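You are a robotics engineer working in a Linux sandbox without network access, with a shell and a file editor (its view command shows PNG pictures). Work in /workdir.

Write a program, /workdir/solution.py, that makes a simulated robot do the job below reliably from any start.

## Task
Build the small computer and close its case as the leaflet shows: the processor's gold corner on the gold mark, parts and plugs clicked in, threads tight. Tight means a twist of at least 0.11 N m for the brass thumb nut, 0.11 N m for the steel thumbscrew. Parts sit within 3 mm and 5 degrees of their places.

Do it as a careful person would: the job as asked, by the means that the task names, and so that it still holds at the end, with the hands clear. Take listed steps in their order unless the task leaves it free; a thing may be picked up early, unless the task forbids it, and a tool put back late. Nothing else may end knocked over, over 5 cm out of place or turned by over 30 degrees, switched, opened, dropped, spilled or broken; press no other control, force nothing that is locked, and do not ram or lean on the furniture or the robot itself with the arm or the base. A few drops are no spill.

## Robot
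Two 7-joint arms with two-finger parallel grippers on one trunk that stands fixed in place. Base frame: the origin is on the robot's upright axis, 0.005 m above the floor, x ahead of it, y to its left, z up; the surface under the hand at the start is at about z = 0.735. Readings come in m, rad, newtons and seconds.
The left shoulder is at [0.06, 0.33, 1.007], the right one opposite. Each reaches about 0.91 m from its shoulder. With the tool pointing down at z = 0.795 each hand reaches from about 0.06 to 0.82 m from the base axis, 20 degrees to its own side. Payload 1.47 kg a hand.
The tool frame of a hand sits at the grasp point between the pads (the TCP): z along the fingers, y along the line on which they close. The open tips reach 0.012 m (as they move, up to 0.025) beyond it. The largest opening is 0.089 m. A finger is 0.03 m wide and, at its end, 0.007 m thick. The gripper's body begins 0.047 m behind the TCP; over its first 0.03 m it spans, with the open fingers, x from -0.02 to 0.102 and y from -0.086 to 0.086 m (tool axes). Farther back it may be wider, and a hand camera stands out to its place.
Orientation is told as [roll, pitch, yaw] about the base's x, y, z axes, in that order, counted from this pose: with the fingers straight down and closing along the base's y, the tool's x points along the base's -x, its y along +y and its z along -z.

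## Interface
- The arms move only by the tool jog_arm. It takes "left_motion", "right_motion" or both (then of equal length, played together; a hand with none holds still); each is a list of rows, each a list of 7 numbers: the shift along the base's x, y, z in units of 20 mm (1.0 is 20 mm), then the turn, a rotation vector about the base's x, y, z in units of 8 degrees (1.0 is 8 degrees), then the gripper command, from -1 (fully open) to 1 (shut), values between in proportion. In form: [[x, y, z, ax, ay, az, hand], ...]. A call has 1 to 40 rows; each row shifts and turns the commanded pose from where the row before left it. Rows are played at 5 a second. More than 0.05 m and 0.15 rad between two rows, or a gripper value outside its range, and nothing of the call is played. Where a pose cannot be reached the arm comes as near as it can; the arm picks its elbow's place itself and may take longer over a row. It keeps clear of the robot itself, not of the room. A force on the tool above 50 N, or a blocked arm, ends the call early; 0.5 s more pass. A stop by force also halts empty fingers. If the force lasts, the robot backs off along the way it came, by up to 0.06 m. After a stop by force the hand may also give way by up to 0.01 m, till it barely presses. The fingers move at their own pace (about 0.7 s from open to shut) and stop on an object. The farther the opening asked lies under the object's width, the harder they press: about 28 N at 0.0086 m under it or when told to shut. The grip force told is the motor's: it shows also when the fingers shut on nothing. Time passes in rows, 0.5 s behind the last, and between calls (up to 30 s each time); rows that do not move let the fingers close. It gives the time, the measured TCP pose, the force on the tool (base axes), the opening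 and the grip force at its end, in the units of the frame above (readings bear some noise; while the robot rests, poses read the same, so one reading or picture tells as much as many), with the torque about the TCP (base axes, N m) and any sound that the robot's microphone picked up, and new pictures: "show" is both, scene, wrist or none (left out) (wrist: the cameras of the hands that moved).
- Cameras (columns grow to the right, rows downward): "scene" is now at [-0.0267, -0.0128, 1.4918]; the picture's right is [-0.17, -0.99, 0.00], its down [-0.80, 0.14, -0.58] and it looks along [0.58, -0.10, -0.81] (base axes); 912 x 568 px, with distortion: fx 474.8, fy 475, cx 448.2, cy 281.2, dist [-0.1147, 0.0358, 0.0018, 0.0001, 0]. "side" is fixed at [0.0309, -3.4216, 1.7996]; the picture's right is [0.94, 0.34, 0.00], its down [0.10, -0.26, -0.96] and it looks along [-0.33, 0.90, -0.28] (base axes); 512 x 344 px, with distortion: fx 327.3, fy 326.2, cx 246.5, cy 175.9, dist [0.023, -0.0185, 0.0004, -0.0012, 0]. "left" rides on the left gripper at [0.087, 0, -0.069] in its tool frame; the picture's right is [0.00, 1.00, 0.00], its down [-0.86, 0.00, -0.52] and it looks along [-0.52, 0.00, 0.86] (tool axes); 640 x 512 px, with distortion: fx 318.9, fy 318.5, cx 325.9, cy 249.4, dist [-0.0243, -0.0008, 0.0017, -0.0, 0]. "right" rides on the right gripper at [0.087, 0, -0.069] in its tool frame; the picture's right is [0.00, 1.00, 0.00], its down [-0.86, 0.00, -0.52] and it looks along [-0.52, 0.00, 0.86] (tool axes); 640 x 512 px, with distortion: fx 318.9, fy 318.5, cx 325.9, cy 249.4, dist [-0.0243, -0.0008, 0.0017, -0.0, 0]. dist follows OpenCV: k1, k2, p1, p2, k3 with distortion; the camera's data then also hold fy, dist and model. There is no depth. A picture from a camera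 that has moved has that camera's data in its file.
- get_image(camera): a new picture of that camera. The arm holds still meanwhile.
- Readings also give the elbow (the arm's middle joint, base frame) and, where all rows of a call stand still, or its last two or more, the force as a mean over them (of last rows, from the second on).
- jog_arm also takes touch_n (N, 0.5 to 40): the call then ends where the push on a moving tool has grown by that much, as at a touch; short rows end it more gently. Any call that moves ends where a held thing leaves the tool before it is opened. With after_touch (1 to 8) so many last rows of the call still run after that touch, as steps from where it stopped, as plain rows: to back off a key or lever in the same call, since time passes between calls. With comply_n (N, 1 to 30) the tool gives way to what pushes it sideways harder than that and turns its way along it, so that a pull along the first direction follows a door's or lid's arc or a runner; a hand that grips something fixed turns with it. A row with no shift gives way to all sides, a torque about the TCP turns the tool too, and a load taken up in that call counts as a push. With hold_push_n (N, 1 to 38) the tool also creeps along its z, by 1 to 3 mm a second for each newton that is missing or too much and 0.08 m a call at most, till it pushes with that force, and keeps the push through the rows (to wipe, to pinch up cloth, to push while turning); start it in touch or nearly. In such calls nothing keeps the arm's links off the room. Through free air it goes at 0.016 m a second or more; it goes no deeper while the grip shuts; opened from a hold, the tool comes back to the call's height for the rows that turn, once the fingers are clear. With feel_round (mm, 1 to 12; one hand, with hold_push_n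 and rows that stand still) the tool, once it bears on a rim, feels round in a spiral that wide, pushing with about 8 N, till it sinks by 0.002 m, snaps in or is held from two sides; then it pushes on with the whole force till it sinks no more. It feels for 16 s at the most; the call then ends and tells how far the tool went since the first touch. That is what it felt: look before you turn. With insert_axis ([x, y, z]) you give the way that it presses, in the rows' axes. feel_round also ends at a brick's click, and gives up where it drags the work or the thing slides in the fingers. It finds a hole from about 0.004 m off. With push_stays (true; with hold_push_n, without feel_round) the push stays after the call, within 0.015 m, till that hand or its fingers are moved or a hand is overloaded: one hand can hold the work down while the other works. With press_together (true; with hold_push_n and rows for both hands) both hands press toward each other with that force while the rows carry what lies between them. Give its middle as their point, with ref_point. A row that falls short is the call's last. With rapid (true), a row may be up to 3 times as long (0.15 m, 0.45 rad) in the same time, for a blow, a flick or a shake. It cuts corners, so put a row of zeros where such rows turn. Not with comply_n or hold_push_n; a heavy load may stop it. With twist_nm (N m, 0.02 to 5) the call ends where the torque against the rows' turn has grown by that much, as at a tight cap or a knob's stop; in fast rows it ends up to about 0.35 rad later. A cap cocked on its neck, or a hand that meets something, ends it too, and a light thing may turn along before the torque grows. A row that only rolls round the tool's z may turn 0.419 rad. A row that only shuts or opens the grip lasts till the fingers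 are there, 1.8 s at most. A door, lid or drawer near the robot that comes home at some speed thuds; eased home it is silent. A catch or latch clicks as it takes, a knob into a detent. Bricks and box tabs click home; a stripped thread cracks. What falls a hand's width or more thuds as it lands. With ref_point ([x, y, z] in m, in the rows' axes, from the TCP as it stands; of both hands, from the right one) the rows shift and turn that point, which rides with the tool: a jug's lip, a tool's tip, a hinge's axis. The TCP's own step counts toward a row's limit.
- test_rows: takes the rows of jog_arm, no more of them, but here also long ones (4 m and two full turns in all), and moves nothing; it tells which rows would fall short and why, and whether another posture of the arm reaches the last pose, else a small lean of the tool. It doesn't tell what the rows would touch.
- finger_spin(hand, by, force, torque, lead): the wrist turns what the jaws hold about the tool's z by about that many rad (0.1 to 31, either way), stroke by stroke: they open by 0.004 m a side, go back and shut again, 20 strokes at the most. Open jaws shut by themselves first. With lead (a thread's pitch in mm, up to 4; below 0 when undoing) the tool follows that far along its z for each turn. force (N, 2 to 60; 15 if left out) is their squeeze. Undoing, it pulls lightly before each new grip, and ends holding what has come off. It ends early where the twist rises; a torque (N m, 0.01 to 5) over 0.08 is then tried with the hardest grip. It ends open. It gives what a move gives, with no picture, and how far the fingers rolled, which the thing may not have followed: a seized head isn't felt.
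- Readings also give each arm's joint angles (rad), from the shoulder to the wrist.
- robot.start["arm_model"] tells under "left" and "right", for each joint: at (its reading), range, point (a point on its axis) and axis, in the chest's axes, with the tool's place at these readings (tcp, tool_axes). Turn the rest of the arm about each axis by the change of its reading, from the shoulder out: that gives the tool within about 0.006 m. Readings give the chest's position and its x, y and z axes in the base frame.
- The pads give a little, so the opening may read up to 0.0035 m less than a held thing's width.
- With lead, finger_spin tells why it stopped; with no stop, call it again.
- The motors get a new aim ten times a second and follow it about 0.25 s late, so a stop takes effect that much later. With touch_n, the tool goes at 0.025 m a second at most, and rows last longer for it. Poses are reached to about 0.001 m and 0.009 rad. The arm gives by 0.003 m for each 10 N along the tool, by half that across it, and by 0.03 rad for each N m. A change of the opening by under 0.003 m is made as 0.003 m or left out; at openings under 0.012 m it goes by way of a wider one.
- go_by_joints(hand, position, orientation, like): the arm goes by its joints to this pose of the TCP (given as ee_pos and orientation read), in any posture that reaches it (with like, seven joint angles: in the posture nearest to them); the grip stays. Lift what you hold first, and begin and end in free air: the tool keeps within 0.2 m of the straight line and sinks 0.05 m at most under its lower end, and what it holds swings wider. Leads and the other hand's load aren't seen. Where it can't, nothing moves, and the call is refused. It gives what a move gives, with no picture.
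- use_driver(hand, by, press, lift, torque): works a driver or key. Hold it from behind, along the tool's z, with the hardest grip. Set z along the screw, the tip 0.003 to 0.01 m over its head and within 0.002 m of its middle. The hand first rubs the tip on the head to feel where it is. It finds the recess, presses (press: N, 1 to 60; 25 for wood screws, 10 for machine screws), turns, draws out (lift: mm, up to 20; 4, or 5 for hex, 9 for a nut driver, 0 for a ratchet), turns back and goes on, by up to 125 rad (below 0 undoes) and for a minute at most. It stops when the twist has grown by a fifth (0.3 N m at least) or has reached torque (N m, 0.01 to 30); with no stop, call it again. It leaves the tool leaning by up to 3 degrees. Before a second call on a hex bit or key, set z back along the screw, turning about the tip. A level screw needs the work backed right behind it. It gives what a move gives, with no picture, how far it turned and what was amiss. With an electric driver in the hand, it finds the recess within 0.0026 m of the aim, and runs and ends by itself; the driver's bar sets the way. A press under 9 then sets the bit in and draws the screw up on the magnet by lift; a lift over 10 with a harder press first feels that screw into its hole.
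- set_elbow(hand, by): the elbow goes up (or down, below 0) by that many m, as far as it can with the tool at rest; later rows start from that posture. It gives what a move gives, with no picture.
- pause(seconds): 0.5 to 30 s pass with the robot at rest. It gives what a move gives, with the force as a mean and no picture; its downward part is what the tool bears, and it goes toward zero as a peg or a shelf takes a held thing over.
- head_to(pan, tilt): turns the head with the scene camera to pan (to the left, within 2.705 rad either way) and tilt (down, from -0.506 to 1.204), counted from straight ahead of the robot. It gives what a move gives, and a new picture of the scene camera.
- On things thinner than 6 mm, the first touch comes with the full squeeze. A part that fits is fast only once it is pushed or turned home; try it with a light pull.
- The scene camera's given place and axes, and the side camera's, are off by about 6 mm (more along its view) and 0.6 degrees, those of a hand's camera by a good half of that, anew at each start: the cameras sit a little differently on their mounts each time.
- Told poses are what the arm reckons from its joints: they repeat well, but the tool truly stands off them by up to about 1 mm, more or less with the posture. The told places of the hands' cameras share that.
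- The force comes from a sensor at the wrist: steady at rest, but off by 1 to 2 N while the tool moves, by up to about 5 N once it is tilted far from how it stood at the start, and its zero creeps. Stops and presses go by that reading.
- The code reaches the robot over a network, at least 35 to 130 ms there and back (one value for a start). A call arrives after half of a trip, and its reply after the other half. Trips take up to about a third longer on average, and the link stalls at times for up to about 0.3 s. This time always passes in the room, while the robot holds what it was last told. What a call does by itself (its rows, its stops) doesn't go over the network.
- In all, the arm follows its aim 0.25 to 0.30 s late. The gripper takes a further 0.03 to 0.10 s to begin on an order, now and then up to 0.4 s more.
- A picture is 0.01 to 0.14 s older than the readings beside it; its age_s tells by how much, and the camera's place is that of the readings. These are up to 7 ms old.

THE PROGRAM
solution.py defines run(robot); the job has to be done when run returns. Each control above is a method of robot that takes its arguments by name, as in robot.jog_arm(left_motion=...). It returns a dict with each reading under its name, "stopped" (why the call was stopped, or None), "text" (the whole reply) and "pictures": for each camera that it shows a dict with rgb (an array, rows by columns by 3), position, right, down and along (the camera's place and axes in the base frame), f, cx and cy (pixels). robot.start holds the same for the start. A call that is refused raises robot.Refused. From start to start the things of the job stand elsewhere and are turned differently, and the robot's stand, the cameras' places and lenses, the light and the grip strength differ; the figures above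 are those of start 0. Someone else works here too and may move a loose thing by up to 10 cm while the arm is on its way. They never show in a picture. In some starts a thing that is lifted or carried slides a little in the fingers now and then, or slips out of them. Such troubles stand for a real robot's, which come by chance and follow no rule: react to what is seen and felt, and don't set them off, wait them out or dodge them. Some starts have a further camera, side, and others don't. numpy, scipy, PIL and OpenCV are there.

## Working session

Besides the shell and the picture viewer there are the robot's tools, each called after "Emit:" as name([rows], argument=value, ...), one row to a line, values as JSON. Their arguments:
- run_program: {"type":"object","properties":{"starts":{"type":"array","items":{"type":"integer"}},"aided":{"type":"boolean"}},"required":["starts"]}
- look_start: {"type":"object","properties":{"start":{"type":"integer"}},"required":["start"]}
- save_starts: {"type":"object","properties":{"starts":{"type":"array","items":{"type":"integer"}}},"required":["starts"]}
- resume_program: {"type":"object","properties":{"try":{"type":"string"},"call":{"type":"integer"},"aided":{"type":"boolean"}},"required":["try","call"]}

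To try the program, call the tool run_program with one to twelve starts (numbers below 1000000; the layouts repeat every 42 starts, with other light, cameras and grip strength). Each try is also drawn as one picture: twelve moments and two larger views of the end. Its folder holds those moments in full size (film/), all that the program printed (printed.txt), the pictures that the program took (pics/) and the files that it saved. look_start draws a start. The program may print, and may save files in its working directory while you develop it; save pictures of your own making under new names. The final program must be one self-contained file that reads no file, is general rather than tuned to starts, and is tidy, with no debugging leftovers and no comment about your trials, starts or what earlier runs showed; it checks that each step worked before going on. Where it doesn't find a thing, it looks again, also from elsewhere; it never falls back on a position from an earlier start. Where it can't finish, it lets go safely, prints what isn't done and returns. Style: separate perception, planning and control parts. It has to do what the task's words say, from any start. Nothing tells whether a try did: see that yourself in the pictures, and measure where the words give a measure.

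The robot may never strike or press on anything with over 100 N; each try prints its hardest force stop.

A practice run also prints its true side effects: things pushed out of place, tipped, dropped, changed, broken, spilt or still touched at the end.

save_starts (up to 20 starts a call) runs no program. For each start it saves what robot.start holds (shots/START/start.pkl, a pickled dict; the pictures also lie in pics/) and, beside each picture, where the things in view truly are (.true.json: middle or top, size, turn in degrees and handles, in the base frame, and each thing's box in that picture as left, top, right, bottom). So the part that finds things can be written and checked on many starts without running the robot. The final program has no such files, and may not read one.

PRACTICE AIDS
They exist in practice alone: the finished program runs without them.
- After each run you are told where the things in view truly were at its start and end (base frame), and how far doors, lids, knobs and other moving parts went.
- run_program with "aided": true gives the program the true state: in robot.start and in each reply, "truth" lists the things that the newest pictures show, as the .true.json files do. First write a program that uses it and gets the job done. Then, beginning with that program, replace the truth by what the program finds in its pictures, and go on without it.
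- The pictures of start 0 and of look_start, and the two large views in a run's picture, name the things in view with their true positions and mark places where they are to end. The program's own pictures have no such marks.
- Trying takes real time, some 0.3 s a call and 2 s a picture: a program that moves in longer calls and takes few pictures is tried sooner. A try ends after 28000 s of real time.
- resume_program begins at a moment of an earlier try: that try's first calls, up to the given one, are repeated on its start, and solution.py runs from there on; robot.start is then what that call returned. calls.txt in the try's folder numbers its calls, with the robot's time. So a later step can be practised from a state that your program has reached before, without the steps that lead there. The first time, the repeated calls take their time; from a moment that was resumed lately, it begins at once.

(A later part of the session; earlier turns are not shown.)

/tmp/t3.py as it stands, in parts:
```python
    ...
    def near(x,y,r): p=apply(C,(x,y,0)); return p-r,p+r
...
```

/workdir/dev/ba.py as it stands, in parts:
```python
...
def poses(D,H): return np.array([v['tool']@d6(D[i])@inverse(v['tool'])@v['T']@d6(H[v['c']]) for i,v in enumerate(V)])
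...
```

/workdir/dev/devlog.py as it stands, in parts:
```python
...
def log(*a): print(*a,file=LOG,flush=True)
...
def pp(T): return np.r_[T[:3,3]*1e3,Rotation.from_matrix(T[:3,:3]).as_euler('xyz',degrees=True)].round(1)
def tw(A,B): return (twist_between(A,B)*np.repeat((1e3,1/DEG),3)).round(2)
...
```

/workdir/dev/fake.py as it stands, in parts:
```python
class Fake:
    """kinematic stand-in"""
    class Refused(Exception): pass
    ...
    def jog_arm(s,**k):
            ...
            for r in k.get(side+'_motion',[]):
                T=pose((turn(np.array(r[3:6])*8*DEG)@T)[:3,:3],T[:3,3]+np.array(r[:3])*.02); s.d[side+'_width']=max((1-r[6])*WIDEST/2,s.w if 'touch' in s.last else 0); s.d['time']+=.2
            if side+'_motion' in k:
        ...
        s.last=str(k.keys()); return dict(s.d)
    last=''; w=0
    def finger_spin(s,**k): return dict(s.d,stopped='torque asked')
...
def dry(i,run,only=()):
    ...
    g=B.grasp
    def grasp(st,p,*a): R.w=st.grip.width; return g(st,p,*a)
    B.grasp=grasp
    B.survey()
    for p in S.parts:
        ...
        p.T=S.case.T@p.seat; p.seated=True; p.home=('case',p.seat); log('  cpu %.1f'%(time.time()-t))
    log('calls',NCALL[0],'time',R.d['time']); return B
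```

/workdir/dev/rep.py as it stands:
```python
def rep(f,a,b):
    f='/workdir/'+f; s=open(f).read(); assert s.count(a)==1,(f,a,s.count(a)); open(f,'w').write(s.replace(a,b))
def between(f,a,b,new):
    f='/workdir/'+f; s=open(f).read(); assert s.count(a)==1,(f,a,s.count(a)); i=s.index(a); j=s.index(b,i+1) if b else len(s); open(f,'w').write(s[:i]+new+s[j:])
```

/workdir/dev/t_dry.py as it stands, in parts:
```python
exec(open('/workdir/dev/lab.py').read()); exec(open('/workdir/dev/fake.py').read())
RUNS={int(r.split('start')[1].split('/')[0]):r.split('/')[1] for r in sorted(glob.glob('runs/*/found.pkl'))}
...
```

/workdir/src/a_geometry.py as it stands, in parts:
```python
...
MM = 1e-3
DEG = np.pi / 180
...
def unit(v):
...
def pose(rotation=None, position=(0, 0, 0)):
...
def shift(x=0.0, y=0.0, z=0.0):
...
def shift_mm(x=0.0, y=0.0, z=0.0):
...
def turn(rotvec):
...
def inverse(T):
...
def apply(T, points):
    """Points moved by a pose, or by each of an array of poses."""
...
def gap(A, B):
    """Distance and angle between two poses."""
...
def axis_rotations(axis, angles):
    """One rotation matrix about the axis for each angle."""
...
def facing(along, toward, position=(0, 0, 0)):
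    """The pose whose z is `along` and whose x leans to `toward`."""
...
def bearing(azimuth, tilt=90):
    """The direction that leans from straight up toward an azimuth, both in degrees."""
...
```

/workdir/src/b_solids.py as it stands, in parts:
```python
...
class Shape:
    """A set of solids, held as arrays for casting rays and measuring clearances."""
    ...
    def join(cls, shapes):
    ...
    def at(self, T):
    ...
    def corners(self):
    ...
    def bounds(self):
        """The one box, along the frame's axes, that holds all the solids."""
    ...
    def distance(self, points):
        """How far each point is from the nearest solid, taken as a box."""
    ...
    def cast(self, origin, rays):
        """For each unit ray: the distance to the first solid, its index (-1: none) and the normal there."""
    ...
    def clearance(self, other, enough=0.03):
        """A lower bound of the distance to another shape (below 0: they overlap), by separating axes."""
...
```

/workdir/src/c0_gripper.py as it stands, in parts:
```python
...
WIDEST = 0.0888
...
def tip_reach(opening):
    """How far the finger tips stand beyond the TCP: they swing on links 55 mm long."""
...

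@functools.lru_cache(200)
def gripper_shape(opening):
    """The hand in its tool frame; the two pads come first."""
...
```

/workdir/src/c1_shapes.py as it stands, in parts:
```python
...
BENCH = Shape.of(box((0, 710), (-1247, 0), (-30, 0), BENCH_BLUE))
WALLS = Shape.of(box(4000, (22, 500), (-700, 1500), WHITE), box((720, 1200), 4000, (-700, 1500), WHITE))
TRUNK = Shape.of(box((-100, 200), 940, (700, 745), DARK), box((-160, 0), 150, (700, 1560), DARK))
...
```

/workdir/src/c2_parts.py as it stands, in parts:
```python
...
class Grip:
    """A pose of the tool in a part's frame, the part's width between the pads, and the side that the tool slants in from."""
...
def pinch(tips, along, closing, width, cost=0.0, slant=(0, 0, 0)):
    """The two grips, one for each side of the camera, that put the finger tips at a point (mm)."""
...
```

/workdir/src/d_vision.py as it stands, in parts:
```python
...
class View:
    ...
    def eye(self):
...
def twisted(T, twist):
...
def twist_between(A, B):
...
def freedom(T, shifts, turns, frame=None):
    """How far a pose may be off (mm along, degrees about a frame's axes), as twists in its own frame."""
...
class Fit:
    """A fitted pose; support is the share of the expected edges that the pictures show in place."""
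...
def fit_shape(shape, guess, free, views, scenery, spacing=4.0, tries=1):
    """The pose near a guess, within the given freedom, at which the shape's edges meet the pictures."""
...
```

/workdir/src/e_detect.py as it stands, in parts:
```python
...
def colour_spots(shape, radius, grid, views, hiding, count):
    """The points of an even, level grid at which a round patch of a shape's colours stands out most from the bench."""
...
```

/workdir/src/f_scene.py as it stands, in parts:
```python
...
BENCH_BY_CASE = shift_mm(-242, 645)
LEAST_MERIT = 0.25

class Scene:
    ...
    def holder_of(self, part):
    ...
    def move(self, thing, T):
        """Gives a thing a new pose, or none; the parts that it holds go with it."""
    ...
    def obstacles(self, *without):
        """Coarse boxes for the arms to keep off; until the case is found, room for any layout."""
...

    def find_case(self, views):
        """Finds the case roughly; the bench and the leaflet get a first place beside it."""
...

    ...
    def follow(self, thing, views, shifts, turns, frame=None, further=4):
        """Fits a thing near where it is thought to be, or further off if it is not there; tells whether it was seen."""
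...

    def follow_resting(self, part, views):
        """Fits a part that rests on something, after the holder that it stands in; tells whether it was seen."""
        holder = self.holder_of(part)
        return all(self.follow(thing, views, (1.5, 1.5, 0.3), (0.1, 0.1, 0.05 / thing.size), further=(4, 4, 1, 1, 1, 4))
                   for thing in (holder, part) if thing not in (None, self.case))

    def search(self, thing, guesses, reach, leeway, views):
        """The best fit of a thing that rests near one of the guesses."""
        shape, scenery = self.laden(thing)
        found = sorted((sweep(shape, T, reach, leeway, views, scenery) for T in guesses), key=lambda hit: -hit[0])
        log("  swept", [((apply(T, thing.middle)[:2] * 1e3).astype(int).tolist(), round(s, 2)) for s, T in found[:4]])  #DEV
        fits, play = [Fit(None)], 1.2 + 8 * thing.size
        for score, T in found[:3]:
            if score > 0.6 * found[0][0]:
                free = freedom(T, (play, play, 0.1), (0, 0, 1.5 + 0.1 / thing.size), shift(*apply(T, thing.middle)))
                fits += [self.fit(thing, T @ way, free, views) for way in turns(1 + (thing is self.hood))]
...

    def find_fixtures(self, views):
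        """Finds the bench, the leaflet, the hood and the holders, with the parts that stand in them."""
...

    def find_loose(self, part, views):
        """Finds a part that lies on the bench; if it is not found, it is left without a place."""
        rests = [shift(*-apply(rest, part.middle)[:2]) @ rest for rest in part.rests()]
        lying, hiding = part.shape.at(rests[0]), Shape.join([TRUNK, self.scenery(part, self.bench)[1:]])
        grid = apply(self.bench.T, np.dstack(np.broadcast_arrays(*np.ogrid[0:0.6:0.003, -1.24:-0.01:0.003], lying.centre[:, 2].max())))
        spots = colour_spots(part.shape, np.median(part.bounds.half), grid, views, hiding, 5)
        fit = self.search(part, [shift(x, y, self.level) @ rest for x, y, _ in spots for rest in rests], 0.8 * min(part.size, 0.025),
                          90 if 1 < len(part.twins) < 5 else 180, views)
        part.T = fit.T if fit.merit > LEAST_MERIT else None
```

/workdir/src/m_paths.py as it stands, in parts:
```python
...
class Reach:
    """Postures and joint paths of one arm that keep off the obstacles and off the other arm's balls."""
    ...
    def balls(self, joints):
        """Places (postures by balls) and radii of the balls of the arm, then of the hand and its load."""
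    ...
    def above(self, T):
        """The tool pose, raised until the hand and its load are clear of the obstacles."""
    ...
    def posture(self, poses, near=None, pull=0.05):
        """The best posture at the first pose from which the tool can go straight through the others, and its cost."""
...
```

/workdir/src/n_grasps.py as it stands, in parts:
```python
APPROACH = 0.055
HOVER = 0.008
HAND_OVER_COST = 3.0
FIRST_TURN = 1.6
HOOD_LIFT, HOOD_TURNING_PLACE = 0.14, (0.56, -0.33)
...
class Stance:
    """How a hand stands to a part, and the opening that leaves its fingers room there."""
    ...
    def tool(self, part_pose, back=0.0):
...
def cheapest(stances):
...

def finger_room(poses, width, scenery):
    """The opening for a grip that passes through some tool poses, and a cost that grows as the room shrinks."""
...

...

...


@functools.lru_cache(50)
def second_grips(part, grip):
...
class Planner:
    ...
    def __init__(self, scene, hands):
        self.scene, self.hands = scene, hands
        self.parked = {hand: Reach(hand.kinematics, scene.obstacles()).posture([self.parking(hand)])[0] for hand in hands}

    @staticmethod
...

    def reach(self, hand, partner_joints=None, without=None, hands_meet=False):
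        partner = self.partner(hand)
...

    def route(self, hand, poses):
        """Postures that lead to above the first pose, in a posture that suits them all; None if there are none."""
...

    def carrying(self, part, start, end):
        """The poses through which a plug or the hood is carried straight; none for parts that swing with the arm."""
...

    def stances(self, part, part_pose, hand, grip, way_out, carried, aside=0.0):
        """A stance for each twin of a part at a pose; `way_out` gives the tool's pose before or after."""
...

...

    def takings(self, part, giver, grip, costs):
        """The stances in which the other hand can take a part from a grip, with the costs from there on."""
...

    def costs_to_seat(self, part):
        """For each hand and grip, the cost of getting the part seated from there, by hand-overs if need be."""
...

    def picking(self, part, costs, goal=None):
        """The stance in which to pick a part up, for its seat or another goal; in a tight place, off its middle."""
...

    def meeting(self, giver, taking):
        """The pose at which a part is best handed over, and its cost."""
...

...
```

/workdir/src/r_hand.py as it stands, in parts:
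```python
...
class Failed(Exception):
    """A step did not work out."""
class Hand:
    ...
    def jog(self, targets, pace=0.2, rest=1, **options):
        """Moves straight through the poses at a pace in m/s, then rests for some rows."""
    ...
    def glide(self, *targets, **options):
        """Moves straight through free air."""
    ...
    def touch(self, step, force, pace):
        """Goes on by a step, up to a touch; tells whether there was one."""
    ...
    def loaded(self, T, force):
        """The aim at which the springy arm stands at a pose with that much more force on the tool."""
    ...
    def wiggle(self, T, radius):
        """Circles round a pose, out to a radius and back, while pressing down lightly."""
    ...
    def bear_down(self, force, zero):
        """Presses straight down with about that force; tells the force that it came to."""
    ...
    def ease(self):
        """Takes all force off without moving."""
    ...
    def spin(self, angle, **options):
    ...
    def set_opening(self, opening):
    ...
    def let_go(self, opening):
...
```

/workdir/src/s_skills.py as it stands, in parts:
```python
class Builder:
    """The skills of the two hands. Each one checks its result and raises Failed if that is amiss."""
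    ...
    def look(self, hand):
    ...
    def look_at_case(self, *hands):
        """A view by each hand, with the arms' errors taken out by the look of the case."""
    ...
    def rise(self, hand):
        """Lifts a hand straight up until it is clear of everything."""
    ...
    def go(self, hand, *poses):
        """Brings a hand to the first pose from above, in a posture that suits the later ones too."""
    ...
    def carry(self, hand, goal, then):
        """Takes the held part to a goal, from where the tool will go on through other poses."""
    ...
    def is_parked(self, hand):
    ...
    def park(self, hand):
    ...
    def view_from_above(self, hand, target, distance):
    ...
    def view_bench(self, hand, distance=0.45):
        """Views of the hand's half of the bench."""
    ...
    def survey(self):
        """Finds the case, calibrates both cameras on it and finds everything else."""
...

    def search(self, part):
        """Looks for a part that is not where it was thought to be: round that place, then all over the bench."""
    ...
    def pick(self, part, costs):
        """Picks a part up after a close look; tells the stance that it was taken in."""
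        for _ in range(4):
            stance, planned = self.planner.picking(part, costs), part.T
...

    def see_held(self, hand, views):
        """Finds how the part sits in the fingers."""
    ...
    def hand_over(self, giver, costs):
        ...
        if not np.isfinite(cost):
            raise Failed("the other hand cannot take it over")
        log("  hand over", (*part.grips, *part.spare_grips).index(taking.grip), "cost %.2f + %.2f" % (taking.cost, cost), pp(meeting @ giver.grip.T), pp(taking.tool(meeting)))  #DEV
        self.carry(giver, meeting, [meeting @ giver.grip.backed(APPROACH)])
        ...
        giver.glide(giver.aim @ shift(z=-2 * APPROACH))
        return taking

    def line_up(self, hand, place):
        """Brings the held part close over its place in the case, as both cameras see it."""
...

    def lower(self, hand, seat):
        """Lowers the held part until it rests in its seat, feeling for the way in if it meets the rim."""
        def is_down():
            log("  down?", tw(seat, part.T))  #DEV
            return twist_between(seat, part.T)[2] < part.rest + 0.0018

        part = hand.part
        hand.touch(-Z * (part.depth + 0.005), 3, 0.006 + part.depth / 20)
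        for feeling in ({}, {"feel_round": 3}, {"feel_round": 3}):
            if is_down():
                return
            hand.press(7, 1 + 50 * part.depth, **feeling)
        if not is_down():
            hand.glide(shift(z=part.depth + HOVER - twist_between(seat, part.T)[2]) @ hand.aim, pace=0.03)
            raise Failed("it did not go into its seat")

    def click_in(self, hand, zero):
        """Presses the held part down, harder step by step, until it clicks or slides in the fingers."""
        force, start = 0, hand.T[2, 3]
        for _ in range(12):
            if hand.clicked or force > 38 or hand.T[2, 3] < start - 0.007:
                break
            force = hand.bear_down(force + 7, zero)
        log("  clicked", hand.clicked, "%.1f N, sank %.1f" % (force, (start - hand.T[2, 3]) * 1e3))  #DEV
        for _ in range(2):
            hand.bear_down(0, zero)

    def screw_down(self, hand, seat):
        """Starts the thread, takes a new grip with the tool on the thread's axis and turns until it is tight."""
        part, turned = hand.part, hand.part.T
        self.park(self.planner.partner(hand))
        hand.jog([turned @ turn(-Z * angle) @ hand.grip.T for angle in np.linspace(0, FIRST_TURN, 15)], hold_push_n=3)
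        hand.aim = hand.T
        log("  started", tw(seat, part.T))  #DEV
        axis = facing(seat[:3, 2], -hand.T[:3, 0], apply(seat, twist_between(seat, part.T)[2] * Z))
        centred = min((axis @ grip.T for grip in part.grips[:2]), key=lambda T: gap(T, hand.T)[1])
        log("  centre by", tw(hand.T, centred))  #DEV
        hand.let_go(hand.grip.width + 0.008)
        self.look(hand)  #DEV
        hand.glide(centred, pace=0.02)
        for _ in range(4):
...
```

```bash
cd /workdir && python3 - <<'E'
exec(open('dev/rep.py').read())
f='src/n_grasps.py'
rep(f,'HAND_OVER_COST = 3.0\n','HAND_OVER_COST, SET_ASIDE_COST = 3.0, 11.0\n')
between(f,'def finger_room(','@functools.lru_cache(50)','''def backward(T, distance):
    return T @ shift(z=-distance)


def upward(T, distance):
    return shift(z=1.3 * distance) @ T


def finger_room(poses, width, scenery):
    """The opening for a grip that passes through some tool poses, and a cost that grows as the room shrinks."""
    scenery = scenery[np.linalg.norm(scenery.centre - poses[0][:3, 3], axis=1) < scenery.radius + 0.3]

    def free(opening, nudge=np.eye(4)):
        return all(gripper_shape(min(opening, WIDEST)).at(nudge @ T).clearance(scenery, 0.002) > 0.2 * MM for T in poses)

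    slacks = list(itertools.takewhile(lambda slack: free(width + slack), np.array((0, 3, 5, 8, 12, 18, 26)) * MM))
    if len(slacks) < 2:
        return WIDEST, np.inf
    sideways = unit(np.cross(poses[0][:3, 1], Z))
    blocked = sum(not free(width + slacks[-1] / 2, shift(*sideways * step * MM)) for step in (-4, -1.5, 1.5, 4))
    return min(width + min(slacks[-1], MM + 0.65 * slacks[-1]), WIDEST), 0.15 * (7 - len(slacks)) ** 2 + 0.5 * blocked ** 2


def waists(part):
    """Places where a part as it lies has two opposite faces side by side: the middle, the way across and the width."""
    shape, up, found = part.shape[part.shape.hard], part.T[2, :3], {}
    for i in np.argsort(-np.prod(shape.half, 1))[:3]:
        R, half, centre = shape.R[i], shape.half[i], shape.centre[i]
        closings = list(R.T)
        if shape.round[i]:
            level = unit(np.cross(R[:, 2], up + 0.01 * R[:, 0]))
            closings[:2] = axis_rotations(R[:, 2], np.array((0, -12, 12, -24, 24, -60, 60, 90)) * DEG) @ level
        top, along = centre + up * (0.999 - shape[[i]].cast(centre + up, -up[None])[0]), R[:, half.argmax()] * half.max()
        places = [centre, top] + [centre + share * along for share in (-0.7, 0.7) if half.max() > 0.012]
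        for closing, place in itertools.product((way for way in closings if abs(way @ up) < 0.55), places):
            (near, _, facing_near), (far, _, facing_far) = (shape.cast(place + side * closing, -side * closing[None]) for side in (1, -1))
            if min(facing_near[0] @ closing, -facing_far[0] @ closing) > 0.98 and 2 - near[0] - far[0] < WIDEST - 0.01:
                middle = place + closing * (far - near) / 2
                found[tuple(np.r_[middle * 400, np.abs(closing) * 20, closing @ up * 20].round())] = middle, closing, 2 - near[0] - far[0]
    return found.values()


def loose_grips(part, scenery):
    """Grips from above that have room on a part as it lies, with the deepest bite for each way of standing to it."""
    up = part.T[2, :3]
    scenery = scenery[np.linalg.norm(scenery.centre - part.T[:3, 3], axis=1) < scenery.radius + 0.25].at(inverse(part.T))
    for (middle, closing, width), lean, aside in itertools.product(waists(part), (0, -0.45, 0.45), (0, -12, 12)):
        along = unit(closing * (closing @ up) - up + lean * np.cross(closing, up))
        lever = np.linalg.norm(np.cross(middle - part.middle, up))
        for bite in (14, 8, 4, 2.5, 1.5):
            tips = middle / MM + bite * along + aside * np.cross(closing, along)
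            grips = [grip for grip in pinch(tips, along, closing, round(width / MM, 1), 3 / min(bite, 15 - abs(aside)) + 30 * lever + abs(lean))
                     if all(gripper_shape(grip.width + slack).at(grip.T).clearance(scenery, 0.002) > 0.2 * MM for slack in (3 * MM, 0))]
            if grips and gripper_shape(grips[0].width + 1.5 * MM).at(grips[0].T).clearance(part.shape, 0.002) > 0.5 * MM:
                yield from grips
                break


''')
rep(f,'@functools.lru_cache(50)','@functools.lru_cache(200)')
between(f,'    def reach(self, hand','    def route(self','''    def reach(self, hand, partner_joints=None, without=None, hands_meet=False, load=None):
        partner = self.partner(hand)
        places, radii = Reach(partner.kinematics, None, load=partner.load).balls(partner.joints if partner_joints is None else partner_joints)
        count = len(partner.kinematics.ball_radii if hands_meet else radii)
        return Reach(hand.kinematics, self.scene.obstacles(hand.part, without), (places[:, :count], radii[:count]), load or hand.load)

''')
between(f,'    def stances(self','    def takings(self','''    def stances(self, part, part_pose, hand, grip, way_out, carried=(), twins=None):
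        """A stance for each twin of a part at a pose; `way_out` gives the tool's pose before or after."""
        scenery = self.scene.finger_obstacles(part)
        reach = self.reach(hand, self.parked[self.partner(hand)], part, load=part.bounds.at(inverse(grip.T)))
        for twin in twins or part.twins:
            T, *later = (pose @ twin @ grip.T for pose in (part_pose, *carried))
            if T[2, 2] < -0.3:
                opening, cost = finger_room([T, way_out(T, 0.02), way_out(T, APPROACH), *later], grip.width, scenery)
                if np.isfinite(cost):
                    cost += reach.posture([reach.above(way_out(T, APPROACH)), T, *later])[1]
                    cost += sum(1.5 for other, tool in self.failures if other is hand and np.all(np.less(gap(T, tool), (0.004, 0.1))))
                    yield Stance(hand, grip, twin, opening, cost, later)

    def seating(self, part, hand, grip):
        """The best stance for setting a part into its seat with a grip."""
        if part.pitch and grip.T[2, 2] > -0.98:
            return None
        seat = self.scene.case.T @ shift(z=part.drop) @ part.seat
        further = [seat @ turn(-Z * FIRST_TURN * share) for share in (0.5, 1) if part.pitch]
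        if part.meeting is not None and not hand.part:
            further.append(self.scene.case.T @ part.meeting)
        return cheapest(self.stances(part, seat, hand, grip, upward, further))

    def pressing(self, part):
        """The best stance for pressing on the top of a part that rests in its seat."""
        return cheapest(stance for hand, grip in itertools.product(self.hands, part.presses)
                        for stance in self.stances(part, self.scene.case.T @ part.seat, hand, grip, upward))

    def free_place(self, hand):
        """A tool pose at which the held part touches the bench in a free place, or None."""
        part, scene = hand.part, self.scene
        spots = apply(scene.case.T, [(x, y, 0.02) for x in np.arange(-0.17, 0.16, 0.03) for y in np.arange(-0.5, 0.52, 0.03)])
        room = scene.scenery(part, scene.bench).distance(spots) - part.size
        attitudes = [hand.aim] * int(hand.aim[2, 2] < -0.7) + [facing(-Z, bearing(yaw)) for yaw in (0, -90, 90)]
        for spot in spots[np.argsort(0.05 * np.linalg.norm(spots - hand.aim[:3, 3], axis=1) - np.minimum(room, 0.06))[:40]]:
            for attitude in attitudes:
                lying = pose(attitude[:3, :3], spot) @ inverse(hand.grip.T)
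                lowest = Shape.join([part.shape, gripper_shape(hand.grip.width).at(hand.grip.T)]).at(lying).corners()[:, 2].min()
                lying = shift(z=scene.level - lowest) @ lying
                if cheapest(self.stances(part, shift(z=0.002) @ lying, hand, hand.grip, upward, twins=part.twins[:1])):
                    return lying @ hand.grip.T
        return None

''')
between(f,'    def picking(self','    def meeting(self','''    def picking(self, part, costs):
        """The stance in which to pick a part up: with its own grips if they have room, else with any that has."""
        def rate(options, twins=None):
            for hand, grip, cost in options:
                for stance in self.stances(part, part.T, hand, grip, backward, carried, twins) if np.isfinite(cost) else ():
                    stance.cost += grip.cost + cost + 3 * abs(stance.tool(part.T)[2, 1])
                    yield stance

        def onward(hand, grip):
            ways = [self.seating(part, hand, grip), *self.takings(part, hand, grip, costs)]
            return min([SET_ASIDE_COST, *(way.cost + 1 for way in ways if way)])

        carried = self.carrying(part, part.T, self.scene.case.T @ (part.seat if part.meeting is None else part.meeting))
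        stances = list(rate((*key, cost) for key, cost in costs.items()))
        if part is not self.scene.hood and not any(stance.cost < 8 for stance in stances):
            scenery = self.scene.finger_obstacles(part)
            grips = sorted(loose_grips(part, scenery), key=lambda grip: grip.cost + finger_room([part.T @ grip.T], grip.width, scenery)[1])
            stances += rate(((hand, grip, onward(hand, grip)) for grip in grips[:40] for hand in self.hands), part.twins[:1])
        return cheapest(stances)

''')
rep(f,'''        self.scene, self.hands = scene, hands
''','''        self.scene, self.hands = scene, hands
        self.failures = []  # the hands and tool poses at which a step went wrong
''')

f='src/f_scene.py'
rep(f,'''    def find_case(self''','''    def finger_obstacles(self, part):
        """All that the fingers must keep off when they handle a part; they may graze the bench."""
        return Shape.join([self.scenery(part, self.bench), Shape.join([BENCH, WALLS]).at(self.bench.T @ shift_mm(z=-1))])

    def find_case(self''')
between(f,'    def follow_resting','    def search(self','''    def follow_resting(self, part, views):
        """Fits a part that rests on something, after the holder that it stands in; tells whether it was seen."""
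        holder = self.holder_of(part)
        return ((holder in (None, self.case) or self.follow(holder, views, (1, 1, 0), (0, 0, 0.4)))
                and self.follow(part, views, (1.5, 1.5, 0.3), (0.1, 0.1, 0.05 / part.size), further=(4, 4, 1, 1, 1, 4)))

    def settle(self, part, views):
        """Lets a loose part tilt or rise off the bench, if that fits the views clearly better."""
        frame = shift(*apply(part.T, part.middle))
        level, free = (self.fit(part, part.T, freedom(part.T, *play, frame), views, 3)
                       for play in (((2, 2, 0.1), (0, 0, 3)), (2, (4, 4, 3))))
        log("    settle", part.name, "%.2f %.2f" % (level.support, free.support), tw(part.T, level.T), tw(part.T, free.T))  #DEV
        part.T = free.T if free.support > level.support + 0.08 else level.T

''')
between(f,'    def find_fixtures','    def find_loose','''    def find_near(self, thing, guesses, leeway, views):
        """Finds a large thing within some 14 cm of a guess, by a finer search if need be; tells whether it was found."""
        fit = self.search(thing, guesses, 0.14, leeway, views)
        if fit.support < 0.35:
            tiles = [shift(x, y) @ T for T in guesses for x, y in itertools.product((-0.085, 0, 0.085), repeat=2)]
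            fit = max(fit, self.search(thing, tiles, 0.045, leeway, views), key=lambda fit: fit.support)
        if fit.support > 0.22:
            self.move(thing, fit.T)
        return fit.support > 0.22

    def find_fixtures(self, views):
        """Finds the bench, the leaflet, the hood and the holders, with the parts that stand in them."""
        self.move(self.case, self.case.T)
        self.bench.T, self.leaflet.T = self.case.T @ BENCH_BY_CASE, None
        self.bench.T = fit_shape(BENCH, self.bench.T, freedom(self.bench.T, (8, 8, 0), (0, 0, 0.3), self.case.T), views,
                                 Shape.join([self.scenery(self.bench), TRUNK]), 12).T
        return all([self.find_near(thing, [self.case.T @ shift(x, y) for x in xs], leeway, views) for thing, xs, y, leeway in (
            (self.hood, (-0.08, 0.04, 0.16), -0.43, 90), (self.leaflet, (0.22,), 0.33, 15), (self.tray, (-0.17,), 0.11, 15),
            (self.disk_rack, (-0.1,), 0.42, 60), (self.card_rack, (0.08,), 0.37, 45))])

''')
between(f,'    def find_loose',None,'''    def find_loose(self, part, views):
        """Finds a part that lies on the bench, on any of its faces; tells whether it was found."""
        rests = [shift(*-apply(rest, part.middle)[:2]) @ rest for rest in part.rests()]
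        lying, hiding = part.shape.at(rests[0]), Shape.join([TRUNK, self.scenery(part, self.bench)[1:]])
        grid = apply(self.bench.T, np.dstack(np.broadcast_arrays(*np.ogrid[0:0.6:0.003, -1.24:-0.01:0.003], lying.centre[:, 2].max())))
        spots, best = colour_spots(part.shape, np.median(part.bounds.half), grid, views, hiding, 5), Fit(None)
        for count, rest in enumerate(rests):
            if count < 2 or best.merit < SURE_MERIT:
                fit = self.search(part, [shift(x, y, self.level) @ rest for x, y, _ in spots], 0.8 * min(part.size, 0.025), 180, views)
                best = fit if fit.merit > best.merit else best
        if best.merit > LEAST_MERIT:
            part.T, part.home, part.astray = best.T, None, False
            self.settle(part, views)
        return best.merit > LEAST_MERIT
''')
rep(f,'LEAST_MERIT = 0.25','LEAST_MERIT, SURE_MERIT = 0.25, 0.45')

f='src/s_skills.py'
between(f,'    def search(self','    def see_held','''    def view_round(self, point, distance):
        """Views from above on either side of a point, by the nearer hand."""
        hand = self.hands[int(point[1] < 0)]
        self.park(self.planner.partner(hand))
        self.rise(hand)
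        hand.set_opening(0)
        return [view for y in (-0.2, 0.2) for view in self.view_from_above(hand, point + distance * np.array((-0.1, y, 0)), distance)]

    def search(self, part):
        """Looks for a part that is not where it was thought to be: round that place, then all over the bench."""
        scene, holder = self.scene, self.scene.holder_of(part)
        if part.T is not None:
            views = self.view_round(np.r_[apply(part.T, part.middle)[:2], scene.level], 0.33 + part.size)
            if part is scene.hood or holder not in (None, scene.case):
                if scene.find_near(holder or part, [(holder or part).T], 90, views) and scene.follow_resting(part, views):
                    part.astray = False
                    return
            if scene.find_loose(part, views):
                return
        if not scene.find_loose(part, [view for hand in self.hands for view in self.view_bench(hand, 0.38)]):
            raise Failed("it was not found")

    def grasp(self, stance, part):
        """Goes in along the fingers, shuts them and checks that they hold the part."""
        hand, T = stance.hand, stance.tool(part.T)
        hand.glide(stance.tool(part.T, 0.035), rest=0)
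        if hand.touch((T - hand.aim)[:3, 3], 6, 0.02) and gap(hand.T, T)[0] > 0.003:
            hand.glide(stance.tool(part.T, APPROACH))
            self.planner.failures.append((hand, T))
            raise Failed("the fingers met something")
        hand.set_opening(0)
        if not max(-0.004, MM - stance.grip.width) < hand.width - stance.grip.width < 0.002:
            hand.set_opening(stance.opening)
            hand.glide(stance.tool(part.T, APPROACH))
            self.planner.failures.append((hand, T))
            raise Failed("the fingers missed it")
        centred = twist_between(T, hand.T) * (1, 0, 1, 0, 1, 0)
        part.home, hand.part, hand.grip = None, part, Grip(twisted(stance.grip.T, centred), stance.grip.width)

    def pick(self, part, costs):
        """Picks a part up after a close look; tells the hand that holds it."""
        for _ in range(4):
            if part.T is None or part.astray:
                self.search(part)
            stance, planned = self.planner.picking(part, costs), part.T
            if stance is None:
                part.astray = True
                raise Failed("the fingers have no room to take it")
            hand, T = stance.hand, stance.tool(part.T)
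            log("  pick", hand.side, [*part.grips, *part.spare_grips, stance.grip].index(stance.grip), "cost %.2f width %.1f open %.1f" % (stance.cost, stance.grip.width * 1e3, stance.opening * 1e3), pp(T))  #DEV
            self.rise(hand)
            hand.set_opening(stance.opening)
            self.go(hand, backward(T, APPROACH), T, *stance.later)
            part.astray = not self.scene.follow_resting(part, [self.look(hand)])
            if not part.astray and np.all(np.less(gap(planned, part.T), (0.004, 0.15))):
                self.grasp(stance, part)
                hand.glide(shift(z=0.01 if stance.later else 0.03) @ hand.aim, pace=0.05)
                return hand
        raise Failed("it could not be told where it lies")

    def set_aside(self, hand):
        """Lays the held part down in a free place on the bench."""
        self.rise(hand)
        T = self.planner.free_place(hand)
        if T is None:
            raise Failed("there is no free place for it")
        log("  set aside", pp(T))  #DEV
        self.go(hand, shift(z=0.015) @ T, T)
        hand.touch(-Z * 0.025, 2.5, 0.008)
        hand.let_go(min(hand.grip.width + 0.01, WIDEST))
        hand.glide(backward(hand.aim, APPROACH), pace=0.05)

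''')
rep(f,'''; tells the stance that it was taken in."""
        part, taker''',''', or sets it aside if that cannot take it."""
        part, taker''')
rep(f,'''            raise Failed("the other hand cannot take it over")
''','''            return self.set_aside(giver)
''')
rep(f,'''        return taking

''','''
''')
between(f,'    def lower(self',None,'''    def lower(self, hand, seat):
        """Lowers the held part until it rests in its seat, wiggling it in ever wider circles where it sticks."""
        part, home, radii, free = hand.part, seat @ hand.grip.T, [2.6 * MM, 1.8 * MM, 1.2 * MM, 0.6 * MM], True
        while radii:
            if free:
                hand.touch(Z * ((home - hand.T)[2, 3] - 0.003), 3, 0.006 + part.depth / 20)
            before = (hand.T - home)[2, 3]
            log("  down?", tw(seat, part.T))  #DEV
            if before < part.rest + LEEWAY and before < part.depth - LEEWAY:
                return
            hand.wiggle(shift(z=before) @ home, radii[-1])
            free = (hand.T - home)[2, 3] < before - 0.8 * MM
            log("  wiggled", radii[-1] * 1e3, tw(seat, part.T))  #DEV
            if free:
                home[:2, 3] = hand.T[:2, 3]
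            else:
                radii.pop()
            hand.jog([shift(z=(hand.T - home)[2, 3]) @ home])
            if (hand.T - home)[2, 3] < part.rest + LEEWAY:
                return
        hand.glide(shift(z=part.depth + HOVER) @ home, pace=0.03)
        raise Failed("it did not go into its seat")

    def click_in(self, hand, zero):
        """Presses down, harder step by step, until there is a click or the fingers slide."""
        start = hand.T[2, 3]
        for force in (8, 15, 21, 26, 30, 34, 38, 42):
            if hand.clicked or hand.T[2, 3] < start - 0.005:
                break
            force = hand.bear_down(force, zero)
        log("  clicked", hand.clicked, "%.1f N, sank %.1f" % (force, (start - hand.T[2, 3]) * 1e3))  #DEV
        hand.ease()

    def press_home(self, part):
        """Clicks in a part that rests in its seat, with the finger tips on its top; tells whether it clicked."""
        stance = self.planner.pressing(part)
        if stance is None:
            return False
        hand, T = stance.hand, stance.tool(self.scene.case.T @ part.seat)
        self.rise(hand)
        hand.set_opening(stance.grip.width)
        self.go(hand, shift(z=0.012) @ T, T)
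        zero, hand.clicked = hand.force, False
        hand.touch(-Z * 0.015, 3, 0.01)
        log("  top at", tw(T, hand.T))  #DEV
        if (hand.T - T)[2, 3] < part.rest + 2 * LEEWAY:
            self.click_in(hand, zero)
        hand.glide(shift(z=0.03) @ hand.aim, pace=0.05)
        return hand.clicked

    def screw_down(self, hand, seat):
        """Starts the thread, takes a new grip on its axis and turns; tells whether it ended tight and down in its seat."""
        part, start = hand.part, hand.part.T
        self.park(self.planner.partner(hand))
        hand.jog([hand.loaded(start @ turn(-Z * angle) @ hand.grip.T, 3 * Z) for angle in np.linspace(0, FIRST_TURN, 15)])
        hand.ease()
        log("  started", tw(seat, part.T))  #DEV
        axis = facing(seat[:3, 2], -hand.T[:3, 0], apply(seat, twist_between(seat, part.T)[2] * Z))
        centred = min((axis @ grip.T for grip in part.grips[:2]), key=lambda T: gap(T, hand.T)[1])
        log("  centre by", tw(hand.T, centred))  #DEV
        hand.let_go(hand.grip.width + 0.008)
        hand.glide(centred, pace=0.02)
        stopped = next(filter(None, (hand.spin(31, lead=part.pitch, torque=TIGHT)["stopped"] for _ in range(5))), "")
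        top = apply(seat, part.shape.corners())[:, 2].max() + tip_reach(0)
        hand.glide(shift(z=top + 0.009 - hand.aim[2, 3]) @ hand.aim, pace=0.05)
        hand.set_opening(0)
        hand.touch(-Z * 0.014, 2.5, 0.008)
        excess = hand.T[2, 3] - top
        log("  top at %.1f" % (excess * 1e3))  #DEV
        return "torque asked" in stopped and abs(excess) < 0.0025

    def put_in(self, stance):
        """Sets the held part into its seat, fastens it there and checks that."""
        hand, part, scene = stance.hand, stance.hand.part, self.scene
        place = part.seat @ stance.twin
        log("  seat", "cost %.2f open %.1f" % (stance.cost, stance.opening * 1e3), pp(scene.case.T @ place @ hand.grip.T))  #DEV
        self.carry(hand, shift(z=part.depth + HOVER) @ scene.case.T @ place, [stance.tool(scene.case.T @ part.seat), *stance.later])
        self.line_up(hand, place)
        seat, zero, hand.clicked = scene.case.T @ place, hand.force, False
        self.lower(hand, seat)
        if part.pitch:
            part.seated = self.screw_down(hand, seat)
        else:
            if part.clicks:
                self.click_in(hand, zero)
            log("  FELT", part.name, pp(inverse(scene.case.T @ part.seat) @ part.T @ inverse(stance.twin)))  #DEV
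            hand.let_go(stance.opening)
        hand.glide(shift(z=0.04) @ hand.aim, pace=0.05)
        views = self.look_at_case(*(each for each in self.hands if not self.is_parked(each)))
        part.T = scene.case.T @ place
        seen = scene.follow(part, views, 1, 1)
        log("  RESULT", part.name, pp(inverse(scene.case.T @ part.seat) @ part.T @ inverse(stance.twin)))  #DEV
        self.park(self.planner.partner(hand))
        if part.clicks:
            part.seated = hand.clicked or self.press_home(part)
        elif not part.pitch:
            part.seated = seen and np.all(np.less(gap(scene.case.T @ place, part.T), (0.0022, 3 * DEG)))
        if not part.seated:
            raise Failed("it is not fast in its seat")
        part.home, part.T = ("case", place), scene.case.T @ place

    def install(self, part):
        """Takes a part, from where it lies or from the hand that has it, to its seat."""
        costs = self.planner.costs_to_seat(part)
        for _ in range(5):
            hand = next((hand for hand in self.hands if hand.part), None) or self.pick(part, costs)
            stance = self.planner.seating(part, hand, hand.grip)
            if stance:
                return self.put_in(stance)
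            self.hand_over(hand, costs)
        raise Failed("no grip was found that can seat it")
''')
rep(f,'class Builder:','''LEEWAY = 1.8 * MM  # how well the height of a held part is known
TIGHT = 0.16       # N m


class Builder:''')
E
cat > src/t_job.py <<'E'
ATTEMPTS = 6


def persist(skill, *arguments):
    """Tries a skill until it works; tells the last reason if it never does."""
    for _ in range(ATTEMPTS):
        try:
            skill(*arguments)
            return None
        except Failed as failure:
            reason = str(failure)
            log("FAILED", reason)  #DEV
    return reason
E
cat > dev/exp.py <<'E'
ONLY=[]; ATTEMPTS=3
def run(robot):
    B=Builder(robot)
    B.survey()
    pickle.dump(({h.side:h.mount for h in B.hands},B.scene.case.T),open('cal.pkl','wb')); pickle.dump([t.T for t in B.scene.things],open('found.pkl','wb'))
    pickle.dump({k:v for k,v in robot.start.items() if k!='pictures'},open('start.pkl','wb'))
    log('survey cpu',time.process_time())
    for part in B.scene.parts:
        if ONLY and not any(o in part.name for o in ONLY): continue
        TAG[0]=part.name.replace(' ','-'); log('PART',part.name,'cpu %.0f'%time.process_time())
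        try: e=persist(B.install,part)
        except Exception as x: e=repr(x)[:80]; log('FAILED',traceback.format_exc())
        if e:
            print('FAILED',part.name,e)
            for h in B.hands:
                if h.part: B.look(h); h.let_go(h.width+0.01); h.jog([shift(z=0.05)@h.aim]); part.T=None
E
sed -i 's/    return B$//' dev/fake.py; cat dev/t_dry.py; python3 - <<'E'
exec(open('/workdir/dev/rep.py').read())
rep('dev/fake.py',"    B.grasp=grasp\n","""    B.grasp=grasp; S.settle=lambda *a:None; sd=B.screw_down; B.screw_down=lambda *a:sd(*a) or True; ph=B.press_home; B.press_home=lambda p:ph(p) or B.planner.pressing(p) is not None
""")
rep('dev/fake.py',"s.w if 'touch' in s.last else 0)","s.w.get(side,0))")
rep('dev/fake.py',"last=''; w=0","last=''; w={}")
rep('dev/fake.py',"R.w=st.grip.width;","R.w[st.hand.side]=st.grip.width;")
E
```

```text
exec(open('/workdir/dev/lab.py').read()); exec(open('/workdir/dev/fake.py').read())
RUNS={int(r.split('start')[1].split('/')[0]):r.split('/')[1] for r in sorted(glob.glob('runs/*/found.pkl'))}
for i in [int(a) for a in sys.argv[1:] if a.isdigit()]: print('== start',i); dry(i,RUNS[i],[a for a in sys.argv[1:] if not a.isdigit()])
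```

```bash
cd /workdir && wc -l src/*.py dev/*.py && cat build.sh
```

```text
   115 src/a_geometry.py
   146 src/b_solids.py
    34 src/c0_gripper.py
   101 src/c1_shapes.py
   112 src/c2_parts.py
   209 src/d_vision.py
   106 src/e_detect.py
   193 src/f_scene.py
    90 src/k_kinematics.py
   116 src/m_paths.py
   276 src/n_grasps.py
   154 src/r_hand.py
   338 src/s_skills.py
    13 src/t_job.py
    74 dev/ba.py
    20 dev/base0.py
    89 dev/collect1.py
    43 dev/collect2.py
    19 dev/devlog.py
    16 dev/exp.py
    40 dev/fake.py
    20 dev/fits.py
    29 dev/lab.py
    41 dev/meas.py
     4 dev/rep.py
     6 dev/sum_survey.py
     3 dev/t_dry.py
    12 dev/t_grips.py
    16 dev/t_room.py
    14 dev/t_survey.py
    32 dev/tools.py
    37 dev/tune.py
    35 dev/tune_parts.py
     9 dev/views.py
    21 dev/x_stiff.py
  2583 total
#!/bin/bash
# usage: build.sh [dev-main.py] ; FINAL=1 strips #DEV lines
cd /workdir
python3 - "$@" <<'P'
import sys,glob,os
parts=[open(f).read().rstrip('\n') for f in sorted(glob.glob('src/*.py'))]
if os.environ.get('FINAL'):
    text='\n'.join(l for l in '\n\n\n'.join(parts).split('\n') if not l.endswith('#DEV'))+'\n'
else:
    text='\n\n\n'.join(parts+[open(f).read() for f in ['dev/devlog.py']+sys.argv[1:]])
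open('solution.py','w').write(text); compile(text,'solution.py','exec')
P
```

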